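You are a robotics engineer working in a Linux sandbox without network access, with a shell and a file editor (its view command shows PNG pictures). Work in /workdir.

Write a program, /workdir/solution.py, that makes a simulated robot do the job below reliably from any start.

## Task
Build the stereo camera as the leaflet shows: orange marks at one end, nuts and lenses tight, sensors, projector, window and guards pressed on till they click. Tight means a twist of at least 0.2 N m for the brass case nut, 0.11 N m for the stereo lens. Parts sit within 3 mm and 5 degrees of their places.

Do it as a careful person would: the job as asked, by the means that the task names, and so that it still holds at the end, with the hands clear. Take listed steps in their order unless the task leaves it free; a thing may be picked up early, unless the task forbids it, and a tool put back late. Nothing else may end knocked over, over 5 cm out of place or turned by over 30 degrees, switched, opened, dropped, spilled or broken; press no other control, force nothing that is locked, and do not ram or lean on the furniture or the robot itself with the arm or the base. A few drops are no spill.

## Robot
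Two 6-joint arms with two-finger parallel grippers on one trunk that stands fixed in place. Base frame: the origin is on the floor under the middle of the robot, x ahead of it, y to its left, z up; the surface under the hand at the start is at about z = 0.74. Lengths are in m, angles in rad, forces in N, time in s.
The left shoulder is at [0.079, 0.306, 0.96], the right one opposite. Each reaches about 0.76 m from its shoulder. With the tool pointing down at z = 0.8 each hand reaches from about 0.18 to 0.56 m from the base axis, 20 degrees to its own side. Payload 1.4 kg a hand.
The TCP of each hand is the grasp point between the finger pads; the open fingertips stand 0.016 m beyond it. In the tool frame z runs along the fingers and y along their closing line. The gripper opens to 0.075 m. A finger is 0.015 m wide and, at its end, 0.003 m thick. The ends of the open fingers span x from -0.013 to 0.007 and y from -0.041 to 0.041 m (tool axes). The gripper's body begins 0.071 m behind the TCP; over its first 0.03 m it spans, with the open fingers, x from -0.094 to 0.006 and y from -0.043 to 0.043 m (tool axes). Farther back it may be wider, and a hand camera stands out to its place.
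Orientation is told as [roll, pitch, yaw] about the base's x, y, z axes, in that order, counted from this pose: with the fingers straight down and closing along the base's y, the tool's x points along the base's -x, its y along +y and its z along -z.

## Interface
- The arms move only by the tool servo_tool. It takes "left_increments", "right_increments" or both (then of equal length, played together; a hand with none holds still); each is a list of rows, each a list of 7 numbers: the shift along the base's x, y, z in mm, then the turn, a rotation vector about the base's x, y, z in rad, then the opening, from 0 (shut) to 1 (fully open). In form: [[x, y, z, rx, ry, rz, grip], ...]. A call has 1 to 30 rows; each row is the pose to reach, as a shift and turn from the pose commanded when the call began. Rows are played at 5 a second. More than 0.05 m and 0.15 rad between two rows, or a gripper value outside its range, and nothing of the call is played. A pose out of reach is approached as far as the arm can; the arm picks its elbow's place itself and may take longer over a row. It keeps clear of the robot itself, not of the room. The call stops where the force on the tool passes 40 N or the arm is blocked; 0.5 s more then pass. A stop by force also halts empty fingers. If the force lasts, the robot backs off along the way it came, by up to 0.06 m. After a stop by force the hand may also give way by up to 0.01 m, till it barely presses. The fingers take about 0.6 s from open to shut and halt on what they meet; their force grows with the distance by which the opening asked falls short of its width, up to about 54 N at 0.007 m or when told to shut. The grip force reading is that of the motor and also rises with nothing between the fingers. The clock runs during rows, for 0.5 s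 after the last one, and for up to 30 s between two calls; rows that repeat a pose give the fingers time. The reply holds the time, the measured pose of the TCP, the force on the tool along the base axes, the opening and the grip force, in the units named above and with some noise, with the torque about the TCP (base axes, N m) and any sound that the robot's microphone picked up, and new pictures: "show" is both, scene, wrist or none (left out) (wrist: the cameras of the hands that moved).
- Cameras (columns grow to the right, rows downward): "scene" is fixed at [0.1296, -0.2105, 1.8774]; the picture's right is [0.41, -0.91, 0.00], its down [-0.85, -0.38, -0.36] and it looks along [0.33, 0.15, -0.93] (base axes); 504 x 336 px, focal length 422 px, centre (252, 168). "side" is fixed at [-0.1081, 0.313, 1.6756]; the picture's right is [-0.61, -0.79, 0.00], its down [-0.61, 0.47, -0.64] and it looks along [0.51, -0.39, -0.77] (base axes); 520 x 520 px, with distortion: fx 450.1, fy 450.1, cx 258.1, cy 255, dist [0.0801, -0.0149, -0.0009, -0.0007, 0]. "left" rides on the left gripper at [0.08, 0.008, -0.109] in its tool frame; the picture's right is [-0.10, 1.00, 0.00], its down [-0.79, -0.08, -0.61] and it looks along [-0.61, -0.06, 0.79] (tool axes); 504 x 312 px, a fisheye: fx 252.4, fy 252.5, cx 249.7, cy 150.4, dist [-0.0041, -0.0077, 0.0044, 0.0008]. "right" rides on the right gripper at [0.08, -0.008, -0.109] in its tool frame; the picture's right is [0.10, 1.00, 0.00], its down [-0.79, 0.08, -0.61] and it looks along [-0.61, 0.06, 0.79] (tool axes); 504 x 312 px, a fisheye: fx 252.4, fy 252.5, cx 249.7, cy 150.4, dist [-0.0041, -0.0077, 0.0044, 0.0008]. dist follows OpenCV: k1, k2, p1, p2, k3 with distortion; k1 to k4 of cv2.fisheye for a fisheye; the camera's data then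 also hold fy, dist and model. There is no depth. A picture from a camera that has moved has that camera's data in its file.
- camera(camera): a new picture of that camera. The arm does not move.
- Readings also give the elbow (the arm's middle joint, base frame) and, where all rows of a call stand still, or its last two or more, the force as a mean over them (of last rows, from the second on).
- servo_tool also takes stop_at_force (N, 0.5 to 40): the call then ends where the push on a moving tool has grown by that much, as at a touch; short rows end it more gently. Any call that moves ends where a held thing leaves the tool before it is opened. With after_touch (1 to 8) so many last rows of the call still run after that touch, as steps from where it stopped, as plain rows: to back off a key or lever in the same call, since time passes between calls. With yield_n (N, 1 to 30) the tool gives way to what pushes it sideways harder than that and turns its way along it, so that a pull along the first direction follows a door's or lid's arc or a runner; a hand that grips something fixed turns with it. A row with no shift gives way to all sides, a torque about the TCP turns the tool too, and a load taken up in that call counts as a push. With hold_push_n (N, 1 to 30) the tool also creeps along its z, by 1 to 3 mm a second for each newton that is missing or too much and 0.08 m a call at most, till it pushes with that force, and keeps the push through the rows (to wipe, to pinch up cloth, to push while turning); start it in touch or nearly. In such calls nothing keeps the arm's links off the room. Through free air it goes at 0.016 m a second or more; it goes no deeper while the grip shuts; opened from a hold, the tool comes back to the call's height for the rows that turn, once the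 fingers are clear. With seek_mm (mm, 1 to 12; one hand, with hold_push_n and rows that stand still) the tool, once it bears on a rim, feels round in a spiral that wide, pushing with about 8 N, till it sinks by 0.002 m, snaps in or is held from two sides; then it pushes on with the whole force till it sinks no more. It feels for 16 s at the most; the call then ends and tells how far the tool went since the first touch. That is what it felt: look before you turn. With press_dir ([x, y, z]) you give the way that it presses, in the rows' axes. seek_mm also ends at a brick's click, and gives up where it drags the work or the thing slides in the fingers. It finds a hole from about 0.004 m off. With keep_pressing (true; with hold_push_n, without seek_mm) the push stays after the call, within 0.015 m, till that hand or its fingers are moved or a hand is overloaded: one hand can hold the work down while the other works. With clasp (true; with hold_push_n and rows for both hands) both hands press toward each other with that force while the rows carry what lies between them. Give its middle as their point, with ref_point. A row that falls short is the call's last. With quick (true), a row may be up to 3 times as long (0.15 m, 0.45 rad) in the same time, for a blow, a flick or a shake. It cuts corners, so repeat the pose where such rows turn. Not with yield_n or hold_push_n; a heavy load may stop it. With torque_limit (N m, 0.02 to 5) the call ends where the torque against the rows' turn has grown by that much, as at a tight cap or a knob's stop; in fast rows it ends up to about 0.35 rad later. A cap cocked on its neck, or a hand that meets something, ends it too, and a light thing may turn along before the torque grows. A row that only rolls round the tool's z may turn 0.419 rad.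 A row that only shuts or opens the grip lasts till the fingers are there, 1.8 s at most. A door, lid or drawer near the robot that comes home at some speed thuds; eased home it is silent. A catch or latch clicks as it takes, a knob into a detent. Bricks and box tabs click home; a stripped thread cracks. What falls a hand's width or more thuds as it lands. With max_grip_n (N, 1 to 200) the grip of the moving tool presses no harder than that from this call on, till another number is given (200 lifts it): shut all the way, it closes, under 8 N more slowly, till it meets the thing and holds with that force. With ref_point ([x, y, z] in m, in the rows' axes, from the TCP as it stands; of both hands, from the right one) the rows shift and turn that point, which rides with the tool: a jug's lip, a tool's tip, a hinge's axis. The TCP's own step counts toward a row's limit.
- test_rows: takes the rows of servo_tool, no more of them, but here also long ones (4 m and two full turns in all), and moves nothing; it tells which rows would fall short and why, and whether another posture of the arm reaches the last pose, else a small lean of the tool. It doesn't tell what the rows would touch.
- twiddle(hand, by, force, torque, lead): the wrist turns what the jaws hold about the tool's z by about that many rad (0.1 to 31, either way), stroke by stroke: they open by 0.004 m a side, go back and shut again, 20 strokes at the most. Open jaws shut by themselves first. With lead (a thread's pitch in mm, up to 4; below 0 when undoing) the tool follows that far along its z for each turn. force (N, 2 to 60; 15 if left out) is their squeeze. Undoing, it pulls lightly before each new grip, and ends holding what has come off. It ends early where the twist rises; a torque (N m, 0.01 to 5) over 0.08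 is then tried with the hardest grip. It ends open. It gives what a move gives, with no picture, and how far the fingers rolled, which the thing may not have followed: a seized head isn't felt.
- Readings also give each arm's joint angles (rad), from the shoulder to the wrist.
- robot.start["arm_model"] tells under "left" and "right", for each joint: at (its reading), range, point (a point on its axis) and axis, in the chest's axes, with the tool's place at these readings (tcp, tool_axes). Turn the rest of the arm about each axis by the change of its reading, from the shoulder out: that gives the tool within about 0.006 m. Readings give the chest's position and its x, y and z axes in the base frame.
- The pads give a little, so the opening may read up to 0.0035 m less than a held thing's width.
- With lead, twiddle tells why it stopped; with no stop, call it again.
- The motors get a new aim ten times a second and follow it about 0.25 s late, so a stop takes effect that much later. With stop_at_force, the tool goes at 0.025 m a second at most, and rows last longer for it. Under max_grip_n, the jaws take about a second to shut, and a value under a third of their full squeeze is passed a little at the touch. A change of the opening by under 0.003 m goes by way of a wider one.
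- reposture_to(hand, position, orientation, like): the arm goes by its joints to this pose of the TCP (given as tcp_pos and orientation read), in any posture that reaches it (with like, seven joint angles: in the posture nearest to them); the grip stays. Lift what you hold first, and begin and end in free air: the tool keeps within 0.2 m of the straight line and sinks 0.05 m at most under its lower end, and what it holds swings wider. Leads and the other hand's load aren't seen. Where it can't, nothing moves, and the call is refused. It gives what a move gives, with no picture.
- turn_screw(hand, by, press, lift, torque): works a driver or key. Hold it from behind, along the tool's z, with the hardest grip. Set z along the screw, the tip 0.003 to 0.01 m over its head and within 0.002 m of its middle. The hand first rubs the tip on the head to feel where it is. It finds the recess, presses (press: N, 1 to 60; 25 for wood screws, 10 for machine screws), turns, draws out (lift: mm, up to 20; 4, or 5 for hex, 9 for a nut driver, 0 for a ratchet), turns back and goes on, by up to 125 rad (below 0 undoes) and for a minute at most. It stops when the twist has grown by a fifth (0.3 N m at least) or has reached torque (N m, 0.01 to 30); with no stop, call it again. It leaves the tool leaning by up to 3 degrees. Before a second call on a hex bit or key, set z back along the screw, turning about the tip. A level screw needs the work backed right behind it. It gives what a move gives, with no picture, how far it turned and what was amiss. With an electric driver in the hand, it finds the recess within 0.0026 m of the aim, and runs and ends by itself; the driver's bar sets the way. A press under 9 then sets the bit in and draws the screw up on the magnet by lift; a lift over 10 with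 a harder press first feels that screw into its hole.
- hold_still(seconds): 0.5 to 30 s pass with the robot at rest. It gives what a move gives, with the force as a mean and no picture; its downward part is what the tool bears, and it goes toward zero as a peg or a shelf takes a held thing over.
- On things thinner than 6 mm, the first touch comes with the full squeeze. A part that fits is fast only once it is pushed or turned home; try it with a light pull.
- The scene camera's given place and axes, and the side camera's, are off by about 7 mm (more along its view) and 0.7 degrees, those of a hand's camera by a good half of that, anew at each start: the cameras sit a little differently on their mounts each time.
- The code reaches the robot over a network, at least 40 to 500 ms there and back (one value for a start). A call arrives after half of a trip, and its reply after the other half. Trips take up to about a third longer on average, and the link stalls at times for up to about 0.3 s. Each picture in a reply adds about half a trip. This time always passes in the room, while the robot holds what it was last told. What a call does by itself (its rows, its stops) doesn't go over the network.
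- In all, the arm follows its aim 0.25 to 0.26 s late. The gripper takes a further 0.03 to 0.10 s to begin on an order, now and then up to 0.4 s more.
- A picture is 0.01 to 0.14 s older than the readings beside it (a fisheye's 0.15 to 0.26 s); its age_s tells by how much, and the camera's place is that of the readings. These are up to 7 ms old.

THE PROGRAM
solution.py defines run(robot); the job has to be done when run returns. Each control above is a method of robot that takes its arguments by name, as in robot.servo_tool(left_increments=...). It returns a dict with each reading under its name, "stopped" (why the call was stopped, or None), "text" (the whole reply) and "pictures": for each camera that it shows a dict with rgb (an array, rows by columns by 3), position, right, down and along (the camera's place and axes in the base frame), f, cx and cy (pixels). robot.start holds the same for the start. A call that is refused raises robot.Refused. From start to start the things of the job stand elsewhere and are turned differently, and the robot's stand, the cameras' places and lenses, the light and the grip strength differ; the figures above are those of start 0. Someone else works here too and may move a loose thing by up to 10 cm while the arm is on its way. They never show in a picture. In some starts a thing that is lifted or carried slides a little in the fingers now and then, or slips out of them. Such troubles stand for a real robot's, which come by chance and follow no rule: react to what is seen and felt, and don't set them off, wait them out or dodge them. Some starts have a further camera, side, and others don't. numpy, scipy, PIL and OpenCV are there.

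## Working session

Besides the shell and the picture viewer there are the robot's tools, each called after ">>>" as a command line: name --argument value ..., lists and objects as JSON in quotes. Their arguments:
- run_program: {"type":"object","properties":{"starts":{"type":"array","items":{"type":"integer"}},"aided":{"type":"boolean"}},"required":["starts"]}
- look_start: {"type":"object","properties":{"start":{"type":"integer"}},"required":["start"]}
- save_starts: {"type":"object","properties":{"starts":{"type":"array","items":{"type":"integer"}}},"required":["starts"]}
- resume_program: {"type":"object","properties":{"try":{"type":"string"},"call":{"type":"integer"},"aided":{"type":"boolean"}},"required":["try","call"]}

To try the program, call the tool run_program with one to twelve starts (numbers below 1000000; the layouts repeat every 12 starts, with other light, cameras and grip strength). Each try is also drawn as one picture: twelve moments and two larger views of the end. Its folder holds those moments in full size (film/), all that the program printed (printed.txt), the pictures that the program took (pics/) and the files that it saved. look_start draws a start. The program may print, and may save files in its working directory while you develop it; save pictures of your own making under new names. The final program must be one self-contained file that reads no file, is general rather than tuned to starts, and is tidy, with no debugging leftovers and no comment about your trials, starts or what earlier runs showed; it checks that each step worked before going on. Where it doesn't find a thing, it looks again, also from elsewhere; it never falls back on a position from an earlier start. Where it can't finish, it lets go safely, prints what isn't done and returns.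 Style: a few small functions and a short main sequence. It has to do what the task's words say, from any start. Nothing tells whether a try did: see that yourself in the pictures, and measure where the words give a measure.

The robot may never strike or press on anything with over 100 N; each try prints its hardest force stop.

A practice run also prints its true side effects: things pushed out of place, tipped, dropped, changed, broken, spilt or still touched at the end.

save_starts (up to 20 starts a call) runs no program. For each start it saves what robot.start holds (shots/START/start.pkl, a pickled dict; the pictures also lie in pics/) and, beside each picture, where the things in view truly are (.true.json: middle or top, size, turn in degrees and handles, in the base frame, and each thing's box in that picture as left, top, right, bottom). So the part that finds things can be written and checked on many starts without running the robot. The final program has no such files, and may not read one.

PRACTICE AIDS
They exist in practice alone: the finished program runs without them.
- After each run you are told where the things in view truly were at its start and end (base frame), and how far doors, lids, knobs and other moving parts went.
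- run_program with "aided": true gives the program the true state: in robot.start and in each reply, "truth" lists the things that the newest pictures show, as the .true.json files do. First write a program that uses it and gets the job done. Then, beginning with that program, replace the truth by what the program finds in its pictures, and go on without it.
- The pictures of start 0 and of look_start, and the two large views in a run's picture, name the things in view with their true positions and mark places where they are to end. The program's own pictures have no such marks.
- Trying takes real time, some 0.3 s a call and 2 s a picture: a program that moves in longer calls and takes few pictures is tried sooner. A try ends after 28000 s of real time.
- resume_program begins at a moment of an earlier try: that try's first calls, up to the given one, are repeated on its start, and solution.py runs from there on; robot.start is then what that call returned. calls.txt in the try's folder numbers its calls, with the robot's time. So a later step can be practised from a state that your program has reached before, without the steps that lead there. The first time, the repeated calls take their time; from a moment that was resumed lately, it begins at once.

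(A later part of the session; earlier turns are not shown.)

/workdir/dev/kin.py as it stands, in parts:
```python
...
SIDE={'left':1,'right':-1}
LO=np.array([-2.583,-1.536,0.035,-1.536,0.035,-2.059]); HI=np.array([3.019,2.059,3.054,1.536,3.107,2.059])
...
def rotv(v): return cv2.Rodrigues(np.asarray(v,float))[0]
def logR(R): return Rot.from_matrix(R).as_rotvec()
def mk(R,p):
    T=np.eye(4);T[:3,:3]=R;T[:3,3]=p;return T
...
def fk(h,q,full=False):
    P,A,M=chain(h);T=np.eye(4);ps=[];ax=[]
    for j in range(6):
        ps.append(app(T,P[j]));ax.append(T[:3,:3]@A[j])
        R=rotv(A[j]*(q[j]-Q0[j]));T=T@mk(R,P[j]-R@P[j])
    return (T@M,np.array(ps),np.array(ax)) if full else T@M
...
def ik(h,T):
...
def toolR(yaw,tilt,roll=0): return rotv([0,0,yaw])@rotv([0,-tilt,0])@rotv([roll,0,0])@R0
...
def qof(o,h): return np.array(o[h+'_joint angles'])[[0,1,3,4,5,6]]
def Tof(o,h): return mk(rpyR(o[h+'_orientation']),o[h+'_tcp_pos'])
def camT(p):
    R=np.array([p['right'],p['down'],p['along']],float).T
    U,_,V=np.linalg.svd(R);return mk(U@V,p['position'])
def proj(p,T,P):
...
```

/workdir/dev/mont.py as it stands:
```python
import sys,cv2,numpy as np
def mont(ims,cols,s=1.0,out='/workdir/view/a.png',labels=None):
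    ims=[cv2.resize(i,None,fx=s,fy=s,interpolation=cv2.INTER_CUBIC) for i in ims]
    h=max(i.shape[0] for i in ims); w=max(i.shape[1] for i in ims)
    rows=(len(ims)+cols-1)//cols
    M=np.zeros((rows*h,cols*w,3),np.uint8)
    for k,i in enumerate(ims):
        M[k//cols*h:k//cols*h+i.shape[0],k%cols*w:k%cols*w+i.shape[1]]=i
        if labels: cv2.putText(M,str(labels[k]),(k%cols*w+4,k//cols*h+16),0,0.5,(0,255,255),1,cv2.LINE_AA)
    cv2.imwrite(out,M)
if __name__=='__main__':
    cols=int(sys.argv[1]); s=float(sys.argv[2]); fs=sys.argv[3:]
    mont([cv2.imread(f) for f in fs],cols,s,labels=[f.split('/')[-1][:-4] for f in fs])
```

View /workdir/view/a.png

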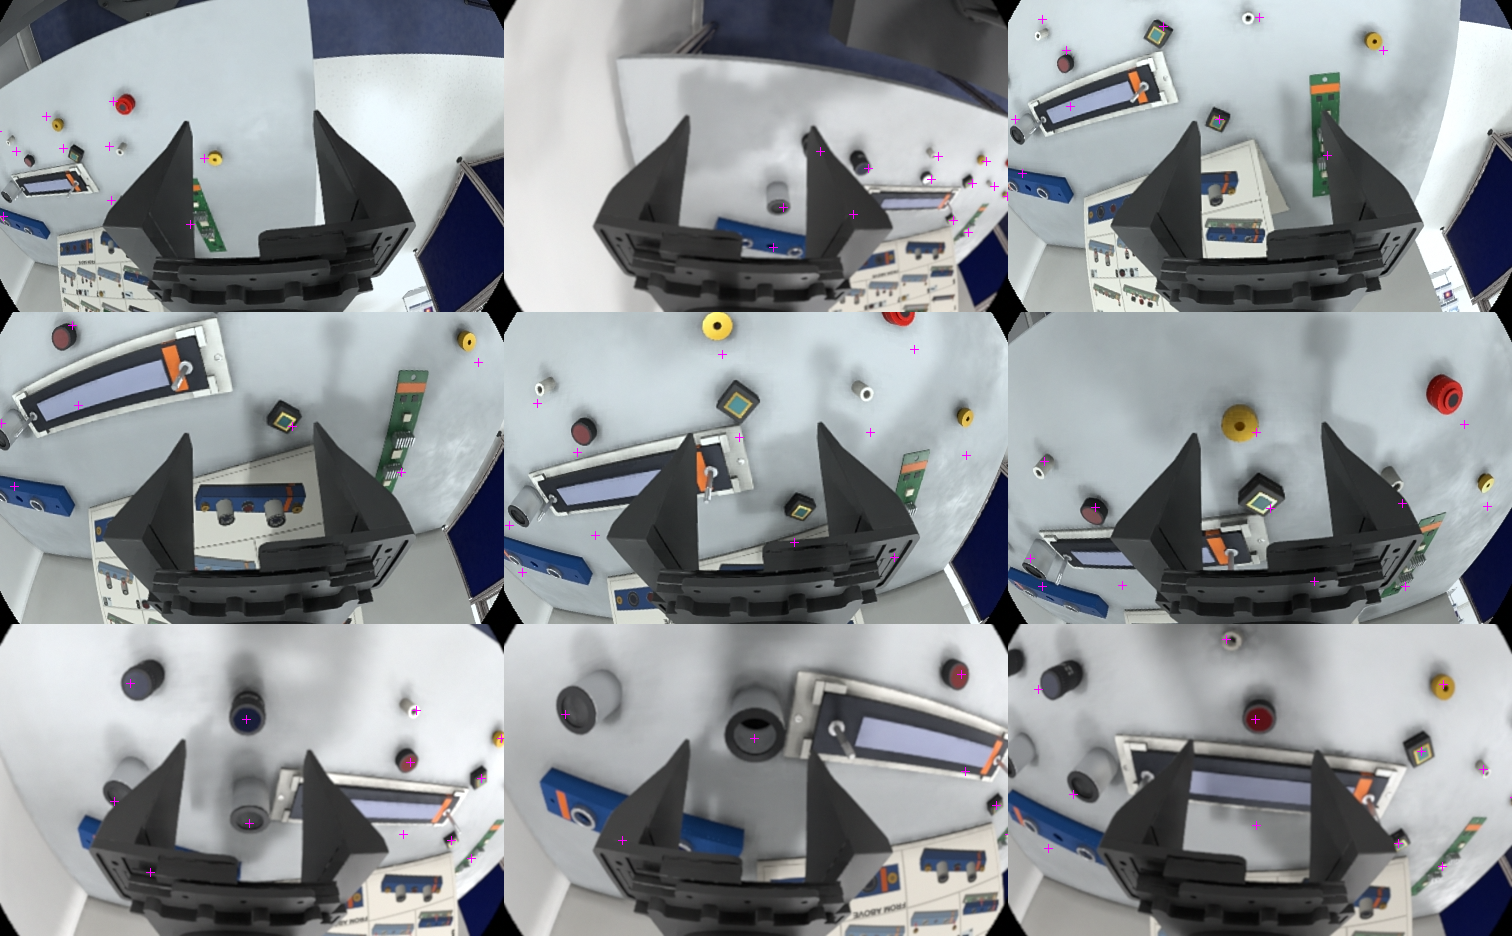

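```bash
cd /workdir; cat > dev/xlib.py <<'EOF'
import pickle, time
class Rec:
    def __init__(s,robot):
        s.r=robot; s.log=[('start',{},robot.start)]; s.last=dict(robot.start); s.start=robot.start; s.Refused=robot.Refused
        s.cmd={h:Tof(robot.start,h) for h in SIDE}; s.g={h:1.0 for h in SIDE}
    def __getattr__(s,n):
        f=getattr(s.r,n)
        def g(**k):
            o=f(**k); s.log.append((n,k,o,{h:s.cmd[h].copy() for h in SIDE})); s.last.update(o); return o
        return g
    def save(s): pickle.dump(s.log,open('log.pkl','wb'))
def okq(q,m=0.03): return q is not None and q[2]>0.45 and (q>LO+m).all() and (q<HI-m).all()
def rowsof(r,h,Ts,g):
    C=r.cmd[h]
    return [[float(x) for x in [*(1000*(T[:3,3]-C[:3,3])),*logR(T[:3,:3]@C[:3,:3].T),g]] for T in Ts]
def play(r,h,Ts,g=None,**k):
    if g is not None: r.g[h]=g
    while Ts:
        rows=rowsof(r,h,Ts[:30],r.g[h]); r.cmd[h]=Ts[:30][-1]; Ts=Ts[30:]
        o=r.servo_tool(**{h+'_increments':rows},**(k if not Ts else {}))
        if o['stopped'] or 'out of reach' in o['text']: print('!!',len(r.log)-1,o['stopped'],[l for l in o['text'].split('\n') if 'reach' in l])
    return o
def goj(r,h,T,hold=3,step=0.03,**k):
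    q1=ik(h,T)
    if not okq(q1): print('unreachable',h,T[:3,3],q1); return None
    q0=ik(h,r.cmd[h]); q0=qof(r.last,h) if q0 is None else np.clip(q0,LO+.01,HI-.01)
    A=r.cmd[h]; n=int(max(1,np.ceil(np.linalg.norm(T[:3,3]-A[:3,3])/step),np.ceil(np.abs(q1-q0).max()/0.09)))
    return play(r,h,[fk(h,q0+(q1-q0)*i/n) for i in range(1,n+1)]+[T]*hold,**k)
def gol(r,h,T,hold=3,step=0.03,**k):
    A=r.cmd[h]; w=logR(T[:3,:3]@A[:3,:3].T); d=T[:3,3]-A[:3,3]
    n=int(max(1,np.ceil(np.linalg.norm(d)/step),np.ceil(np.linalg.norm(w)/0.1)))
    return play(r,h,[mk(rotv(w*i/n)@A[:3,:3],A[:3,3]+d*i/n) for i in range(1,n+1)]+[T]*hold,**k)
def radial(h,p): return math.atan2(p[1]-.3*SIDE[h],p[0]-.06)
def at(h,p,phi=0,tilt=0): return mk(toolR(radial(h,p)+math.radians(phi),math.radians(tilt)),p)
def auto(h,p,phi=0,tmin=0):
    for t in range(tmin,50,3):
        T=at(h,p,phi,t);q=ik(h,T)
        if okq(q,0.08) and q[2]>0.7: return T
    return T
def shift(T,d): return mk(T[:3,:3],T[:3,3]+d)
def things(o): return o['truth'] if isinstance(o['truth'],list) else o['truth']['things']
def park(r,h): return goj(r,h,mk(toolR(0.8*SIDE[h],0),[0.22,0.48*SIDE[h],0.92]),hold=0)
EOF
cat > dev/x2.py <<'EOF'
def run(robot):
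    r=Rec(robot)
    rng=np.random.default_rng(1)
    try:
        park(r,'left');park(r,'right')
        r.camera(camera='scene')
        for h in ['left','right']:
            s=SIDE[h]
            for i in range(30):
                while True:
                    p=np.array([rng.uniform(.33,.47),rng.uniform(-.1,.1) if s>0 else rng.uniform(-.3,.0),rng.uniform(.85,.9)])
                    T=at(h,p,rng.uniform(-60,60),rng.uniform(0,25))
                    if okq(ik(h,T),.08) and ik(h,T)[2]>.6 and T[2,3]>.85: break
                goj(r,h,T,show='wrist')
            T=auto(h,np.array([.40,.03*s,.86]),0,10); goj(r,h,T,show='wrist')
            for ax in range(3):
                for sg in (1,-1):
                    for k in range(6):
                        d=np.zeros(3);d[ax]=sg*.001
                        o=play(r,h,[shift(r.cmd[h],d)]*2,show='wrist' if k==5 else 'none')
                        M=Tof(o,h);print(h,ax,sg,np.round(1000*(M[:3,3]-T[:3,3]),1),np.round(1000*(M[:3,3]-r.cmd[h][:3,3]),1),np.round(qof(o,h)-ik(h,r.cmd[h]),3),o[h+'_wrist_force'])
            park(r,h)
    finally: r.save()
EOF
cat dev/kin.py dev/xlib.py dev/x2.py > solution.py
python3 - <<'EOF'
import cv2,numpy as np
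for s in range(32):
    v=[]
    for h in ['left','right']:
        g=cv2.imread(f'/workdir/shots/{s}/pics/000_{h}.png',0).astype(float)[150:250,170:215]
        gx=np.abs(np.diff(g,axis=1)); v.append(np.median(gx.max(1)/(g.max(1)-g.min(1)+1)))
    print(s,np.round(v,2),end='; ')
EOF
```

```text
0 [0.47 0.33]; 1 [0.39 0.32]; 2 [0.4  0.42]; 3 [0.37 0.55]; 4 [0.36 0.23]; 5 [0.51 0.44]; 6 [0.53 0.32]; 7 [0.46 0.47]; 8 [0.32 0.48]; 9 [0.4  0.49]; 10 [0.3  0.36]; 11 [0.38 0.35]; 12 [0.44 0.46]; 13 [0.47 0.42]; 14 [0.43 0.43]; 15 [0.39 0.38]; 16 [0.4  0.41]; 17 [0.39 0.39]; 18 [0.53 0.42]; 19 [0.32 0.41]; 20 [0.49 0.38]; 21 [0.54 0.33]; 22 [0.46 0.4 ]; 23 [0.34 0.35]; 24 [0.44 0.39]; 25 [0.38 0.12]; 26 [0.46 0.46]; 27 [0.46 0.38]; 28 [0.38 0.46]; 29 [0.29 0.5 ]; 30 [0.39 0.5 ]; 31 [0.41 0.31]; 
```

>>> run_program --starts '[2]' --aided true

```text
start 2: the program ran to its end; ended at 300 s after 139 calls; force stops 0; side effects: none; picture: runs/005_start2/film.png
truly, at the start (base frame, m): main circuit board middle [0.53, 0.014, 0.749], turned -88.0 degrees; white spacer middle [0.492, -0.148, 0.75], turned 49.0 degrees; white spacer middle [0.323, -0.032, 0.75], turned 9.0 degrees; camera shell middle [0.516, -0.408, 0.759], turned 63.0 degrees; image sensor middle [0.299, 0.037, 0.748], turned -78.0 degrees; image sensor middle [0.366, 0.131, 0.748], turned -13.0 degrees; pattern projector middle [0.37, 0.278, 0.75], turned 87.0 degrees; projector window middle [0.356, -0.359, 0.748], turned -89.0 degrees; brass case nut middle [0.217, 0.027, 0.747], turned 3.0 degrees; stereo lens middle [0.264, -0.452, 0.76], turned 134.0 degrees; lens guard middle [0.369, -0.433, 0.764], turned -58.0 degrees; brass case nut middle [0.219, 0.089, 0.747],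 turned 2.0 degrees; stereo lens middle [0.292, -0.548, 0.76], turned 68.0 degrees; lens guard middle [0.359, -0.539, 0.764], turned 82.0 degrees; camera back plate middle [0.425, -0.12, 0.773], turned -90.0 degrees
truly, at the end (base frame, m): main circuit board middle [0.53, 0.014, 0.749], turned -88.0 degrees; white spacer middle [0.492, -0.148, 0.75], turned 49.0 degrees; white spacer middle [0.323, -0.032, 0.75], turned 9.0 degrees; camera shell middle [0.516, -0.408, 0.759], turned 63.0 degrees; image sensor middle [0.299, 0.037, 0.748], turned -78.0 degrees; image sensor middle [0.366, 0.131, 0.748], turned -13.0 degrees; pattern projector middle [0.37, 0.278, 0.75], turned 87.0 degrees; projector window middle [0.356, -0.359, 0.748], turned -89.0 degrees; brass case nut middle [0.217, 0.027, 0.747], turned 3.0 degrees; stereo lens middle [0.264, -0.452, 0.76], turned 134.0 degrees; lens guard middle [0.369, -0.433, 0.764], turned -58.0 degrees; brass case nut middle [0.219, 0.089, 0.747], turned 2.0 degrees; stereo lens middle [0.292, -0.548, 0.76], turned 68.0 degrees; lens guard middle [0.359, -0.539, 0.764], turned 82.0 degrees
.7] [-0.003  0.011 -0.006  0.002 -0.002 -0.007] [2.0, 1.4, 0.0]
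right 1 1 [ 0.6  1.  -2.4] [ 0.6 -1.  -2.4] [-0.003  0.006 -0.002  0.    -0.002 -0.005] [1.7, 0.1, -0.8]
right 1 1 [ 0.3  1.4 -2.3] [ 0.3 -1.6 -2.3] [-0.002  0.004  0.003 -0.001 -0.003 -0.007] [0.7, -0.2, -0.2]
right 1 1 [-0.1  1.6 -2.2] [-0.1 -2.4 -2.2] [-0.004  0.001  0.007 -0.003 -0.003 -0.007] [0.4, 0.1, -1.4]
right 1 1 [-0.9  2.9 -2.4] [-0.9 -2.1 -2.4] [-0.003 -0.002  0.012 -0.005 -0.003 -0.007] [-0.9, -0.8, -1.4]
right 1 1 [-0.4  4.6 -0.9] [-0.4 -1.4 -0.9] [-0.003 -0.004  0.011 -0.005 -0.004 -0.007] [-1.1, -1.5, -1.0]
right 1 -1 [-0.4  4.5 -0.9] [-0.4 -0.5 -0.9] [-0.001 -0.002  0.007 -0.003 -0.003 -0.006] [-0.1, -1.5, 1.0]
right 1 -1 [ 0.   3.8 -0.7] [ 0.  -0.2 -0.7] [-0.001  0.001  0.002 -0.001 -0.003 -0.004] [1.3, 0.7, 0.3]
right 1 -1 [-0.7  1.8 -3. ] [-0.7 -1.2 -3. ] [-0.002  0.004  0.006 -0.004 -0.003 -0.002] [-4.2, -2.7, -1.2]
right 1 -1 [-1.4  2.6 -3. ] [-1.4  0.6 -3. ] [ 0.002  0.006  0.001 -0.003 -0.002 -0.   ] [1.1, 1.2, -0.2]
right 1 -1 [-0.5  1.5 -3. ] [-0.5  0.5 -3. ] [ 0.001  0.007 -0.001 -0.001 -0.002  0.   ] [2.6, 2.2, 0.2]
right 1 -1 [-0.7  0.4 -2.5] [-0.7  0.4 -2.5] [ 0.001  0.006 -0.001 -0.001 -0.002  0.   ] [7.2, 6.2, -0.9]
right 2 1 [-1.2  0.2 -1.7] [-1.2  0.2 -2.7] [ 0.003  0.003  0.004 -0.004 -0.002  0.   ] [1.1, 2.5, 0.4]
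right 2 1 [-1.2  0.2 -1.7] [-1.2  0.2 -3.7] [ 0.003  0.004  0.006 -0.008 -0.002  0.   ] [2.3, 1.9, 0.4]
right 2 1 [-1.6  0.3 -0.5] [-1.6  0.3 -3.5] [ 0.003  0.002  0.009 -0.009 -0.002  0.   ] [0.9, 1.9, -1.1]
right 2 1 [-2.  -0.1 -0.5] [-2.  -0.1 -4.5] [ 0.003  0.005  0.011 -0.01  -0.002  0.   ] [-5.7, -4.8, -1.3]
right 2 1 [-0.9  0.5  2. ] [-0.9  0.5 -3. ] [ 0.003  0.006  0.004 -0.006 -0.002  0.   ] [-1.5, -1.2, -1.3]
right 2 1 [-1.2  0.6  2.6] [-1.2  0.6 -3.4] [ 0.003  0.007  0.004 -0.004 -0.002  0.   ] [-1.1, -0.2, -0.7]
right 2 -1 [-1.1  0.6  2.6] [-1.1  0.6 -2.4] [ 0.003  0.006  0.002 -0.001 -0.002  0.   ] [-0.5, -0.8, -1.0]
right 2 -1 [-0.9  0.4  2.1] [-0.9  0.4 -1.9] [ 0.001  0.003  0.001 -0.001 -0.002  0.   ] [1.7, 1.7, -0.2]
right 2 -1 [-1.1 -0.1  1.5] [-1.1 -0.1 -1.5] [ 0.001  0.002 -0.     0.001 -0.002  0.   ] [2.2, 1.3, 0.7]
right 2 -1 [-1.1 -0.1  1.5] [-1.1 -0.1 -0.5] [ 0.001  0.001 -0.003  0.004 -0.002  0.   ] [1.3, 1.4, 0.5]
right 2 -1 [-0.7  0.4  1.4] [-0.7  0.4  0.4] [ 0.001  0.    -0.003  0.005 -0.002  0.   ] [0.9, 2.0, 0.7]
right 2 -1 [-1.1  1.  -0.5] [-1.1  1.  -0.5] [ 0.003 -0.001  0.003 -0.001 -0.002  0.   ] [7.2, 6.0, -0.3]
```

```bash
cd /workdir; head -38 runs/005_start2/printed.txt; cat > dev/t1.py <<'EOF'
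import sys;sys.path.insert(0,'dev')
from kin import *; import pickle; from mont import mont
np.set_printoptions(precision=4,suppress=True,linewidth=160)
L=pickle.load(open('runs/005_start2/log.pkl','rb'))
ims=[];E={'left':[],'right':[]}
for e in L[1:]:
    n,k,o,cmd=e
    if 'left_tcp_pos' not in o: continue
    for h in ['left','right']:
        if h not in o.get('pictures',{}): continue
        T=Tof(o,h);q=qof(o,h);F=fk(h,q);p=o['pictures'][h];C=camT(p)
        E[h].append(np.r_[1000*(T[:3,3]-cmd[h][:3,3]),1000*(q-ik(h,cmd[h]))])
        im=cv2.resize(p['rgb'][...,::-1].copy(),None,fx=1,fy=1)
        for t in o['truth'] if isinstance(o['truth'],list) else o['truth']['things']:
            u=proj(p,C,[*t['centre'][:2],t['foot_top_z'][1]])[0]; cv2.drawMarker(im,tuple(int(round(x)) for x in u),(255,0,255),0,8)
        ims.append(im)
for h in E: print(np.mean(E[h][:30],0),np.std(E[h][:30],0))
mont([ims[i] for i in (0,1,2,3,4,5,40,41,42)],3)
EOF
python3 dev/t1.py
```

```text
left 0 1 [1.9 1.3 1.9] [0.9 1.3 1.9] [-0.002 -0.009  0.009 -0.006  0.005  0.008] [-3.4, 2.2, -1.1]
left 0 1 [2.9 0.8 2.3] [0.9 0.8 2.3] [-0.001 -0.011  0.009 -0.005  0.006  0.008] [-2.8, 2.1, -0.5]
left 0 1 [3.8 0.1 1.3] [0.8 0.1 1.3] [-0.    -0.007  0.006 -0.006  0.006  0.009] [-2.2, 1.0, -0.7]
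left 0 1 [4.3 0.6 1.3] [0.3 0.6 1.3] [-0.001 -0.011  0.012 -0.008  0.006  0.007] [-2.8, 2.5, -0.6]
left 0 1 [4.5 0.8 1.5] [-0.5  0.8  1.5] [ 0.001 -0.014  0.017 -0.01   0.006  0.009] [-2.8, 0.9, -0.8]
left 0 1 [6.1 0.1 1.7] [0.1 0.1 1.7] [ 0.    -0.01   0.011 -0.01   0.007  0.008] [-1.7, 1.6, -0.2]
left 0 -1 [ 5.8 -0.2  1.7] [ 0.8 -0.2  1.7] [ 0.001 -0.007  0.006 -0.007  0.006  0.007] [-1.8, -0.3, -0.7]
left 0 -1 [ 5.3 -0.3  1.3] [ 1.3 -0.3  1.3] [ 0.001 -0.005  0.003 -0.006  0.006  0.005] [0.6, 0.2, -0.2]
left 0 -1 [ 2.6  1.2 -1.1] [-0.4  1.2 -1.1] [-0.    -0.001  0.008 -0.004  0.006  0.004] [1.1, -1.2, -0.1]
left 0 -1 [ 2.6  1.2 -1.1] [ 0.6  1.2 -1.1] [-0.001  0.002  0.002 -0.001  0.006  0.003] [1.2, -0.9, -1.1]
left 0 -1 [ 0.6  1.8 -3.2] [-0.4  1.8 -3.2] [-0.002  0.003  0.009 -0.006  0.005  0.001] [3.1, -0.6, -0.5]
left 0 -1 [-0.5  1.8 -2.8] [-0.5  1.8 -2.8] [-0.001  0.001  0.008 -0.004  0.005  0.002] [2.3, -1.4, -0.1]
left 1 1 [-1.   2.6 -3.2] [-1.   1.6 -3.2] [ 0.001  0.002  0.011 -0.006  0.006  0.004] [2.6, -1.9, -0.2]
left 1 1 [-0.7  3.  -2.9] [-0.7  1.  -2.9] [ 0.     0.003  0.007 -0.004  0.006  0.005] [1.3, -1.8, 0.2]
left 1 1 [-1.   4.  -2.8] [-1.   1.  -2.8] [ 0.001  0.002  0.007 -0.005  0.006  0.005] [3.2, -2.5, 0.1]
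left 1 1 [-0.7  4.7 -3. ] [-0.7  0.7 -3. ] [ 0.001  0.005  0.005 -0.004  0.006  0.007] [2.7, -2.6, -0.1]
left 1 1 [-1.7  5.5 -2.6] [-1.7  0.5 -2.6] [ 0.003  0.001  0.006 -0.002  0.007  0.009] [2.5, -1.9, -0.9]
left 1 1 [-1.3  6.1 -3.3] [-1.3  0.1 -3.3] [ 0.002  0.004  0.006 -0.005  0.007  0.007] [1.7, -2.6, 0.2]
left 1 -1 [-1.3  6.  -3.3] [-1.3  1.  -3.3] [ 0.003  0.001  0.01  -0.006  0.007  0.007] [0.2, -0.8, -0.3]
left 1 -1 [-1.6  5.6 -3.4] [-1.6  1.6 -3.4] [ 0.001 -0.001  0.014 -0.008  0.006  0.005] [-1.1, 0.8, -0.8]
left 1 -1 [-1.   4.5 -2.3] [-1.   1.5 -2.3] [ 0.001 -0.004  0.013 -0.01   0.006  0.003] [-1.4, 0.4, -0.6]
left 1 -1 [-0.5  3.2 -1.2] [-0.5  1.2 -1.2] [ 0.    -0.004  0.014 -0.009  0.006  0.001] [-1.9, 1.8, -0.8]
left 1 -1 [0.1 2.7 0. ] [0.1 1.7 0. ] [-0.001 -0.007  0.013 -0.009  0.006 -0.   ] [-1.8, 1.4, -0.9]
left 1 -1 [1.1 1.2 1.8] [1.1 1.2 1.8] [-0.003 -0.01   0.008 -0.006  0.005  0.   ] [-0.7, 1.4, -0.1]
left 2 1 [1.  1.  2.7] [1.  1.  1.7] [-0.001 -0.009  0.008 -0.006  0.005  0.   ] [-2.2, 2.5, -0.5]
left 2 1 [1.1 0.9 3.5] [1.1 0.9 1.5] [-0.001 -0.008  0.006 -0.006  0.005  0.002] [-2.4, 1.5, -0.5]
left 2 1 [1.1 0.9 3.5] [1.1 0.9 0.5] [-0.001 -0.007  0.009 -0.009  0.005  0.002] [-2.4, 1.5, -1.0]
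left 2 1 [0.9 0.8 3.9] [ 0.9  0.8 -0.1] [-0.001 -0.006  0.011 -0.011  0.005  0.002] [-0.2, 0.3, -0.2]
left 2 1 [0.9 0.8 3.8] [ 0.9  0.8 -1.2] [-0.001 -0.005  0.012 -0.014  0.005  0.002] [-0.3, -0.3, 0.0]
left 2 1 [0.6 1.4 3.9] [ 0.6  1.4 -2.1] [-0.001 -0.004  0.014 -0.014  0.005  0.002] [-1.0, 0.9, -0.6]
left 2 -1 [0.6 1.4 3.9] [ 0.6  1.4 -1.1] [-0.001 -0.005  0.012 -0.011  0.005  0.002] [-0.8, 0.9, -1.2]
left 2 -1 [0.6 1.3 3.9] [ 0.6  1.3 -0.1] [-0.001 -0.006  0.009 -0.008  0.005  0.002] [-1.2, 0.7, -0.5]
left 2 -1 [0.5 1.3 4.1] [0.5 1.3 1.1] [-0.001 -0.007  0.007 -0.006  0.005  0.002] [0.5, -0.7, 0.0]
left 2 -1 [0.8 1.6 4. ] [0.8 1.6 2. ] [-0.003 -0.008  0.004 -0.001  0.005  0.002] [-1.1, 0.6, 0.8]
left 2 -1 [0.9 1.2 3.9] [0.9 1.2 2.9] [-0.001 -0.009  0.004 -0.     0.005  0.002] [0.7, -0.8, 0.5]
left 2 -1 [1.  0.3 3.6] [1.  0.3 3.6] [-0.001 -0.01   0.001  0.001  0.005  0.002] [0.1, 0.3, 0.7]
right 0 1 [ 1.9 -1.   1. ] [ 0.9 -1.   1. ] [-0.003 -0.006  0.004 -0.001 -0.002 -0.006] [-5.5, -5.0, -0.9]
right 0 1 [2.5 0.3 1.3] [0.5 0.3 1.3] [-0.    -0.004  0.    -0.     0.001 -0.002] [-2.4, -3.1, 0.3]
[-0.238   0.1861 -0.2295  0.0674 -0.526   2.2444 -0.5642 -0.0894 -0.0928] [1.4014 1.2891 1.9148 3.4587 7.6581 8.5728 5.8491 4.0334 5.4228]
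[-0.4029  0.0276 -0.1859  0.8991  0.1404  1.1789  0.4017  0.2785  0.3536] [0.9421 1.4668 1.3817 4.3358 6.9034 8.8134 6.8789 3.5834 4.6861]
```

View /workdir/view/a.png

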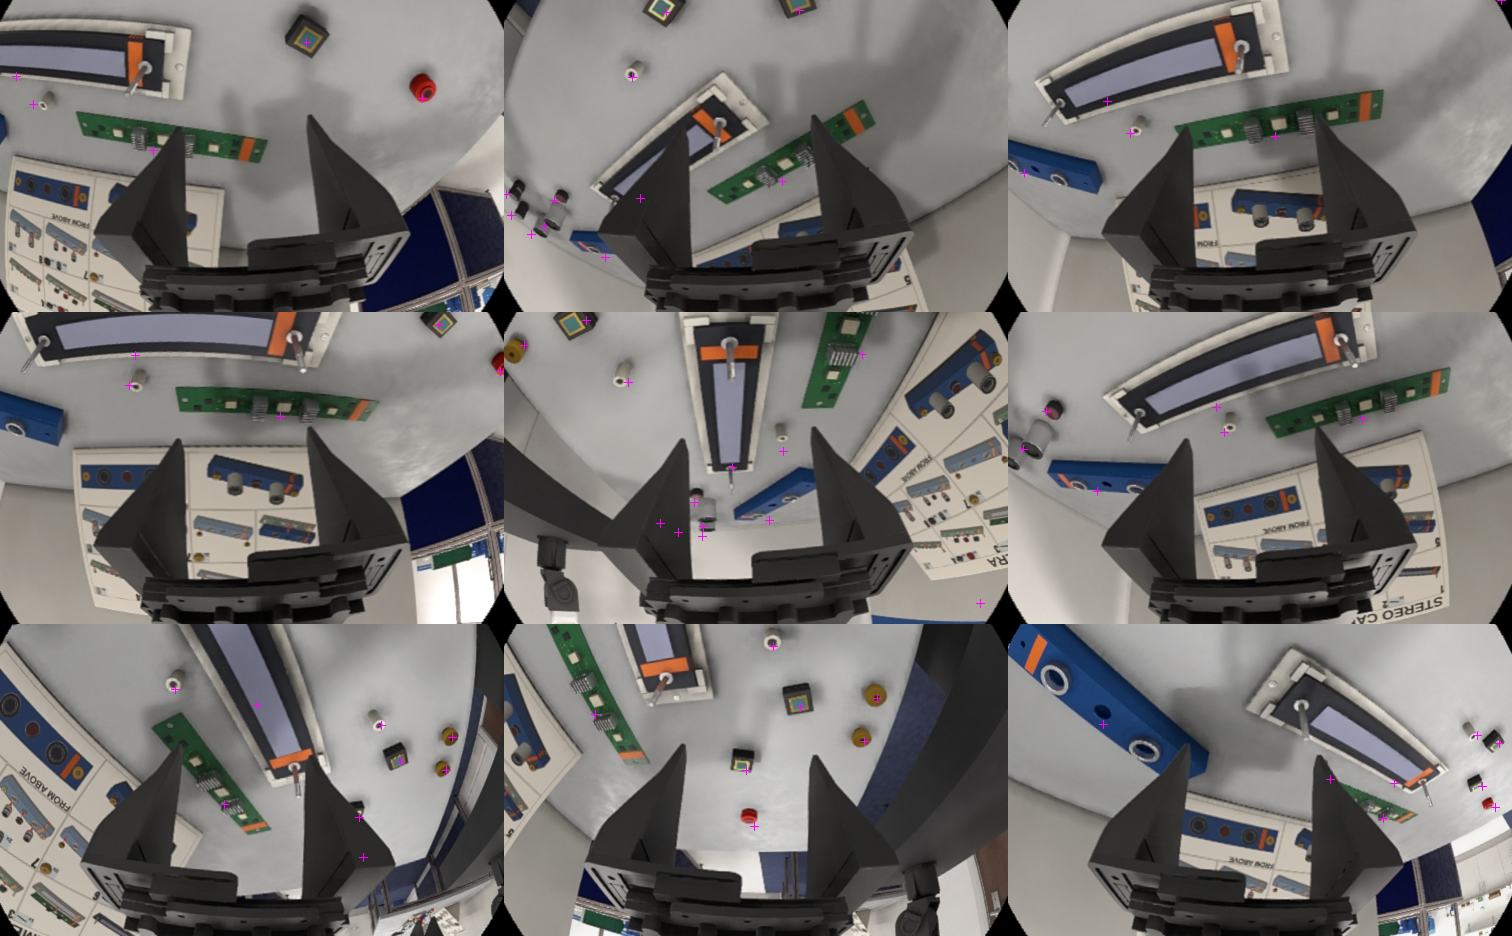

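```bash
cd /workdir; cat > dev/x3.py <<'EOF'
def run(robot):
    r=Rec(robot)
    def view(h,p,yaw,tilt,back=0.0,z=0.80):
        # put point p at the upper middle of the picture
        R=toolR(math.radians(yaw),math.radians(tilt)); a=math.radians(tilt+20)
        cz=z+0.109*math.cos(math.radians(tilt))-0.08*math.sin(math.radians(tilt))
        u=np.array([math.cos(math.radians(yaw)),math.sin(math.radians(yaw)),0])
        c=np.array([p[0],p[1],cz])-u*((cz-p[2])*math.tan(a)+back)
        T=mk(R,c-R@np.array([.08,.008*SIDE[h],-.109]))
        if not okq(ik(h,T)): print('skip',h,p,yaw,tilt); return
        up=shift(r.cmd[h],[0,0,max(0,.84-r.cmd[h][2,3])])
        if okq(ik(h,up)): gol(r,h,up,hold=0)
        up=shift(T,[0,0,max(0,.84-z)])
        if okq(ik(h,up)): goj(r,h,up,hold=0)
        gol(r,h,T,show='wrist')
    try:
        park(r,'left');park(r,'right')
        h='left'
        for p in [(.366,.131,.75),(.37,.278,.75),(.219,.089,.75),(.323,-.032,.75)]:
            view(h,p,math.degrees(radial(h,p)),15,z=.785); view(h,p,math.degrees(radial(h,p))+50,30,z=.79)
        view(h,(.53,.014,.75),0,30,z=.79);view(h,(.53,.08,.75),-20,30,z=.79);view(h,(.53,.07,.75),-90,25,z=.79);view(h,(.53,.0,.75),-80,35,z=.79)
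        view(h,(.425,-.005,.76),0,15,z=.83);view(h,(.425,-.005,.76),-60,25,z=.83)
        park(r,h)
        h='right'
        view(h,(.425,-.12,.76),0,10,z=.83);view(h,(.425,-.235,.76),0,15,z=.83);view(h,(.425,-.235,.76),70,25,z=.83);view(h,(.425,-.005,.76),60,25,z=.83)
        for p in [(.356,-.359,.75),(.369,-.433,.77),(.264,-.452,.77),(.516,-.408,.77),(.545,-.35,.77),(.49,-.46,.77)]:
            view(h,p,math.degrees(radial(h,p)),15,z=.815); view(h,p,math.degrees(radial(h,p))+50,30,z=.82)
        view(h,(.516,-.408,.77),-27,20,z=.82)
        park(r,h)
        for y in (-.1,-.2):
          for z in (.90,.97):
            goj(r,h,mk(toolR(0,math.radians(45)),[.56,y,z]),show='wrist')
        park(r,h)
        goj(r,'left',mk(toolR(0,0),[.33,.05,.90]))
        goj(r,'right',mk(toolR(1.57,math.radians(65)),[.33,-.10,.92]),show='wrist')
        goj(r,'right',mk(toolR(1.57,math.radians(65)),[.25,-.10,.98]),show='wrist')
        r.camera(camera='scene');r.camera(camera='side')
    finally: r.save()
EOF
cat dev/kin.py dev/xlib.py dev/x3.py > solution.py
```

```text
(no output)
```

>>> run_program --starts '[26]'

```text
start 26: the program crashed; ended at 33 s after 16 calls; force stops 0; side effects: none; picture: runs/006_start26/film.png
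truly, at the start (base frame, m): main circuit board middle [0.53, 0.014, 0.749], turned -88.0 degrees; white spacer middle [0.492, -0.148, 0.75], turned 49.0 degrees; white spacer middle [0.323, -0.032, 0.75], turned 9.0 degrees; camera shell middle [0.516, -0.408, 0.759], turned 63.0 degrees; image sensor middle [0.299, 0.037, 0.748], turned -78.0 degrees; image sensor middle [0.366, 0.131, 0.748], turned -13.0 degrees; pattern projector middle [0.37, 0.278, 0.75], turned 87.0 degrees; projector window middle [0.356, -0.359, 0.748], turned -89.0 degrees; brass case nut middle [0.217, 0.027, 0.747], turned 3.0 degrees; stereo lens middle [0.264, -0.452, 0.76], turned 134.0 degrees; lens guard middle [0.369, -0.433, 0.764], turned -58.0 degrees; brass case nut middle [0.219, 0.089, 0.747], turned 2.0 degrees; stereo lens middle [0.292, -0.548, 0.76], turned 68.0 degrees; lens guard middle [0.359, -0.539, 0.764], turned 82.0 degrees; camera back plate middle [0.425, -0.12, 0.773], turned -90.0 degrees
truly, at the end (base frame, m): main circuit board middle [0.53, 0.014, 0.749], turned -88.0 degrees; white spacer middle [0.492, -0.148, 0.75], turned 49.0 degrees; white spacer middle [0.323, -0.032, 0.75], turned 9.0 degrees; camera shell middle [0.516, -0.408, 0.759], turned 63.0 degrees; image sensor middle [0.299, 0.037, 0.748], turned -78.0 degrees; image sensor middle [0.366, 0.131, 0.748], turned -13.0 degrees; pattern projector middle [0.37, 0.278, 0.75], turned 87.0 degrees; projector window middle [0.356, -0.359, 0.748], turned -89.0 degrees; brass case nut middle [0.217, 0.027, 0.747], turned 3.0 degrees; stereo lens middle [0.264, -0.452, 0.76], turned 134.0 degrees; lens guard middle [0.369, -0.433, 0.764], turned -58.0 degrees; brass case nut middle [0.219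, 0.089, 0.747], turned 2.0 degrees; stereo lens middle [0.292, -0.548, 0.76], turned 68.0 degrees; lens guard middle [0.359, -0.539, 0.764], turned 82.0 degrees; camera back plate middle [0.425, -0.12, 0.773], turned -90.0 degrees
Traceback (most recent call last):
  File "solution.py", line 133, in run
    view(h,p,math.degrees(radial(h,p)),15,z=.785); view(h,p,math.degrees(radial(h,p))+50,30,z=.79)
    ~~~~^^^^^^^^^^^^^^^^^^^^^^^^^^^^^^^^^^^^^^^^^
  File "solution.py", line 127, in view
    if okq(ik(h,up)): goj(r,h,up,hold=0)
                      ~~~^^^^^^^^^^^^^^^
  File "solution.py", line 99, in goj
    return play(r,h,[fk(h,q0+(q1-q0)*i/n) for i in range(1,n+1)]+[T]*hold,**k)
  File "solution.py", line 91, in play
    o=r.servo_tool(**{h+'_increments':rows},**(k if not Ts else {}))
  File "solution.py", line 80, in g
    o=f(**k); s.log.append((n,k,o,{h:s.cmd[h].copy() for h in SIDE})); s.last.update(o); return o
Refused: row 1 steps farther than a row can; nothing moved
```

```bash
cd /workdir; python3 - <<'EOF'
s=open('dev/xlib.py').read()
s=s.replace("np.ceil(np.abs(q1-q0).max()/0.09)))","np.ceil(np.abs(q1-q0).max()/0.12)))\n    while True:\n        Ts=[A]+[fk(h,q0+(q1-q0)*i/n) for i in range(1,n+1)]\n        if n>150 or all(np.linalg.norm(a[:3,3]-b[:3,3])<.045 and np.linalg.norm(logR(a[:3,:3]@b[:3,:3].T))<.14 for a,b in zip(Ts,Ts[1:])): break\n        n+=1")
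open('dev/xlib.py','w').write(s)
EOF
cat dev/kin.py dev/xlib.py dev/x3.py > solution.py
```

```text
(no output)
```

>>> run_program --starts '[26]' --aided true

```text
start 26: the program ran to its end; ended at 205 s after 107 calls; force stops 0; side effects: none; picture: runs/007_start26/film.png
truly, at the start (base frame, m): main circuit board middle [0.53, 0.014, 0.749], turned -88.0 degrees; white spacer middle [0.492, -0.148, 0.75], turned 49.0 degrees; white spacer middle [0.323, -0.032, 0.75], turned 9.0 degrees; camera shell middle [0.516, -0.408, 0.759], turned 63.0 degrees; image sensor middle [0.299, 0.037, 0.748], turned -78.0 degrees; image sensor middle [0.366, 0.131, 0.748], turned -13.0 degrees; pattern projector middle [0.37, 0.278, 0.75], turned 87.0 degrees; projector window middle [0.356, -0.359, 0.748], turned -89.0 degrees; brass case nut middle [0.217, 0.027, 0.747], turned 3.0 degrees; stereo lens middle [0.264, -0.452, 0.76], turned 134.0 degrees; lens guard middle [0.369, -0.433, 0.764], turned -58.0 degrees; brass case nut middle [0.219, 0.089, 0.747], turned 2.0 degrees; stereo lens middle [0.292, -0.548, 0.76], turned 68.0 degrees; lens guard middle [0.359, -0.539, 0.764], turned 82.0 degrees; camera back plate middle [0.425, -0.12, 0.773], turned -90.0 degrees
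truly, at the end (base frame, m): main circuit board middle [0.579, 0.036, 0.749], turned -91.0 degrees; white spacer middle [0.492, -0.148, 0.75], turned 49.0 degrees; white spacer middle [0.323, -0.032, 0.75], turned 9.0 degrees; camera shell middle [0.516, -0.408, 0.759], turned 63.0 degrees; image sensor middle [0.299, 0.037, 0.748], turned -78.0 degrees; image sensor middle [0.366, 0.131, 0.748], turned -13.0 degrees; pattern projector middle [0.37, 0.278, 0.75], turned 87.0 degrees; projector window middle [0.356, -0.359, 0.748], turned -89.0 degrees; brass case nut middle [0.217, 0.027, 0.747], turned 3.0 degrees; stereo lens middle [0.264, -0.452, 0.76], turned 134.0 degrees; lens guard middle [0.369, -0.433, 0.764], turned -58.0 degrees; brass case nut middle [0.219, 0.089, 0.747], turned 2.0 degrees; stereo lens middle [0.292, -0.548, 0.76], turned 68.0 degrees; lens guard middle [0.359, -0.539, 0.764], turned 82.0 degrees; camera back plate middle [0.425, -0.12, 0.773], turned -90.0 degrees; leaflet middle [0.73, -0.095, 0.873], turned -85.0 degrees
!! 17 None ["left hand out of reach, approached as far as the arm can: row 2 (row 2: the arm would meet the robot's body; short by 0.023 m and 0.0 rad)"]
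```

```bash
cd /workdir; cat runs/007_start26/printed.txt; python3 dev/mont.py 3 1 $(ls runs/007_start26/pics/*left.png | tail -n +2); python3 - <<'EOF'
import pickle
L=pickle.load(open('/workdir/runs/007_start26/log.pkl','rb'))
last=None
for i,e in enumerate(L):
    for t in e[2].get('truth',[]):
        if 'board' in t['name'] and t['centre']!=last: last=t['centre']; print(i,e[2].get('clock'),t,e[2].get('left_tcp_pos'))
EOF
```

```text
!! 17 None ["left hand out of reach, approached as far as the arm can: row 2 (row 2: the arm would meet the robot's body; short by 0.023 m and 0.0 rad)"]
0 0.0 {'name': 'main circuit board', 'centre': [0.53, 0.014, 0.749], 'size': [0.25, 0.044, 0.018], 'yaw': -88.0, 'tilt': 0, 'foot_top_z': [0.74, 0.758]} [0.2713, -0.0218, 0.9614]
35 66.2 {'name': 'main circuit board', 'centre': [0.579, 0.036, 0.749], 'size': [0.25, 0.044, 0.018], 'yaw': -91.0, 'tilt': 0, 'foot_top_z': [0.74, 0.758]} [0.5223, 0.0542, 0.816]
```

View /workdir/view/a.png

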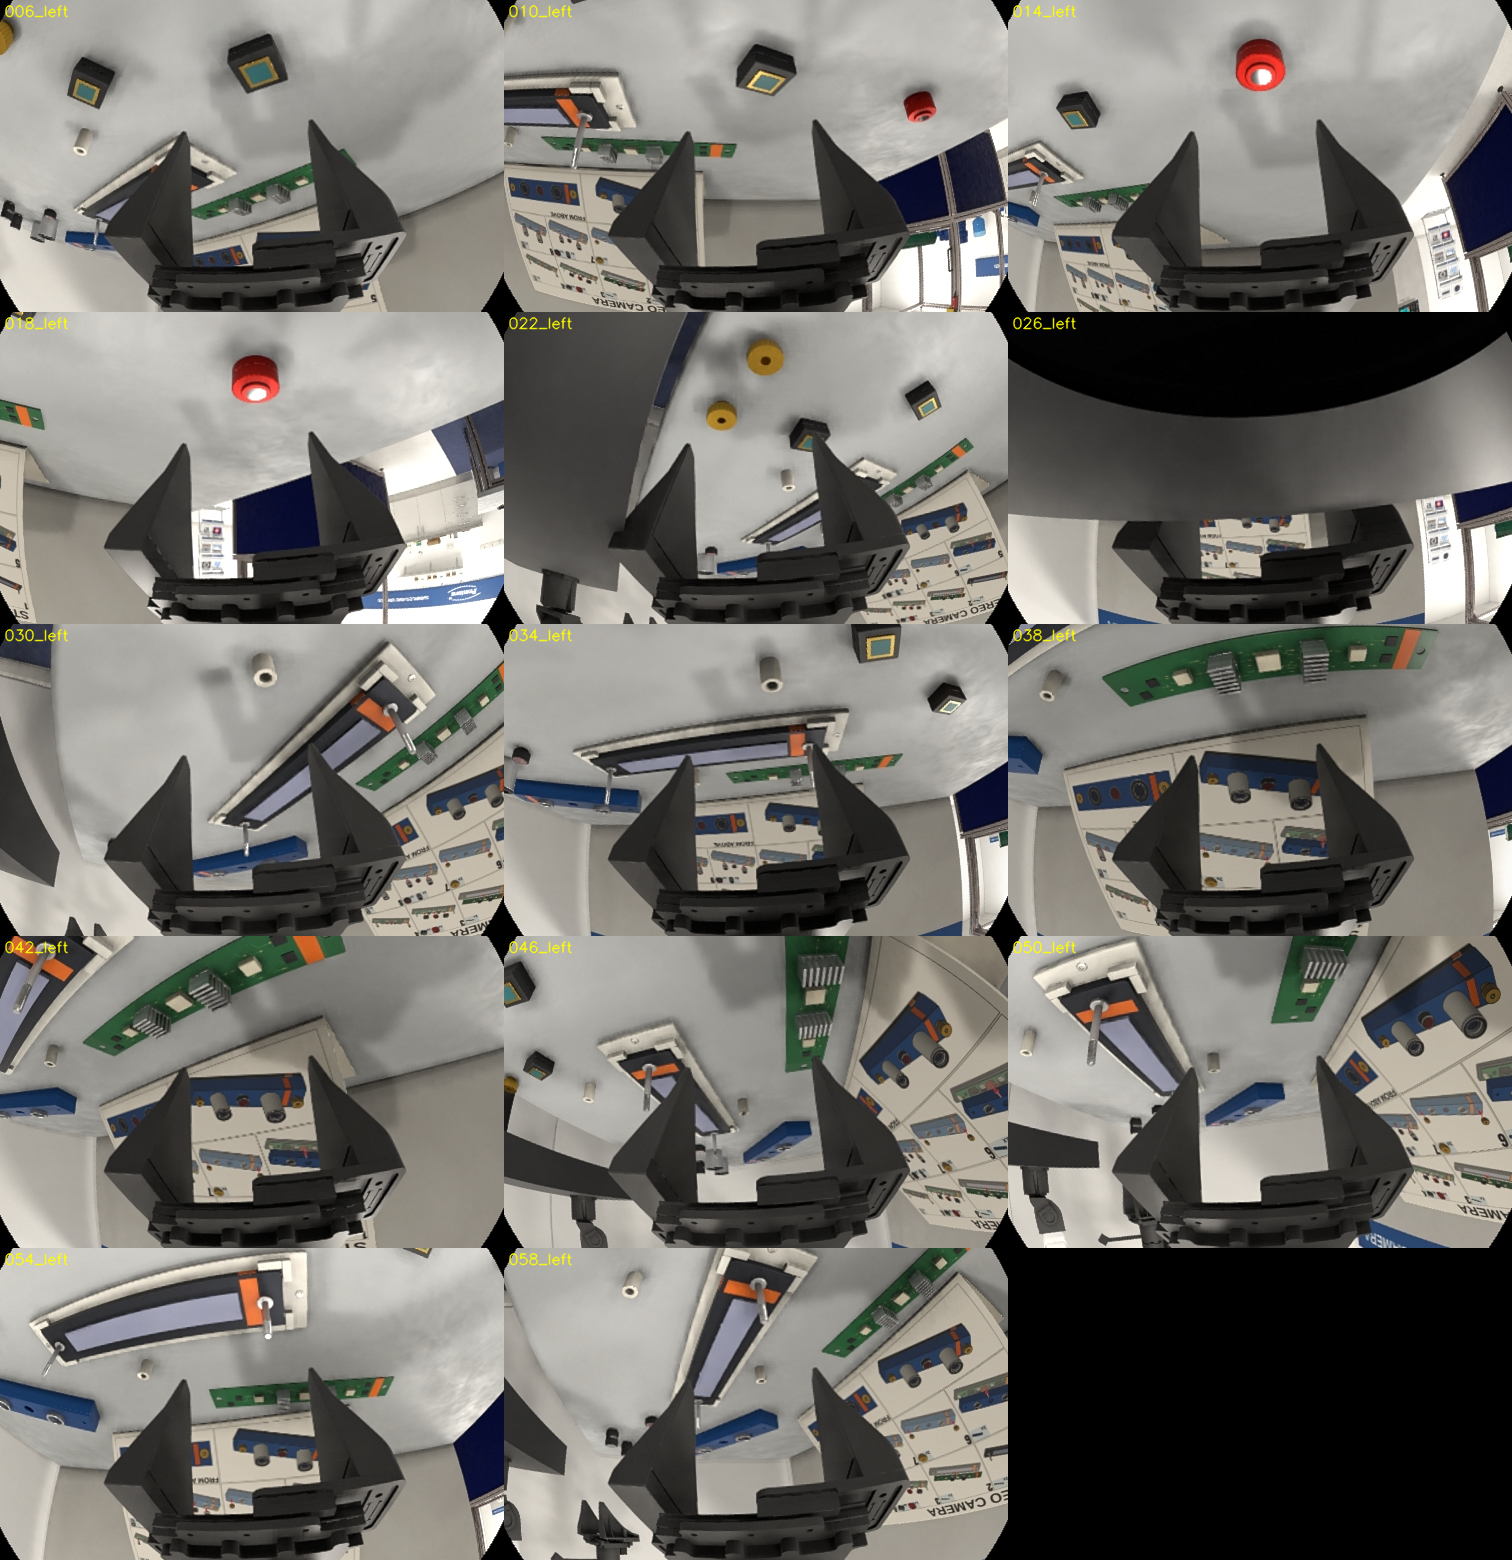

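```bash
cd /workdir; python3 dev/mont.py 4 0.75 $(ls runs/007_start26/pics/*right.png | tail -n +2); ls runs/007_start26/pics/*s[ci]*.png
```

```text
runs/007_start26/pics/000_scene.png
runs/007_start26/pics/000_side.png
runs/007_start26/pics/135_scene.png
runs/007_start26/pics/136_side.png
```

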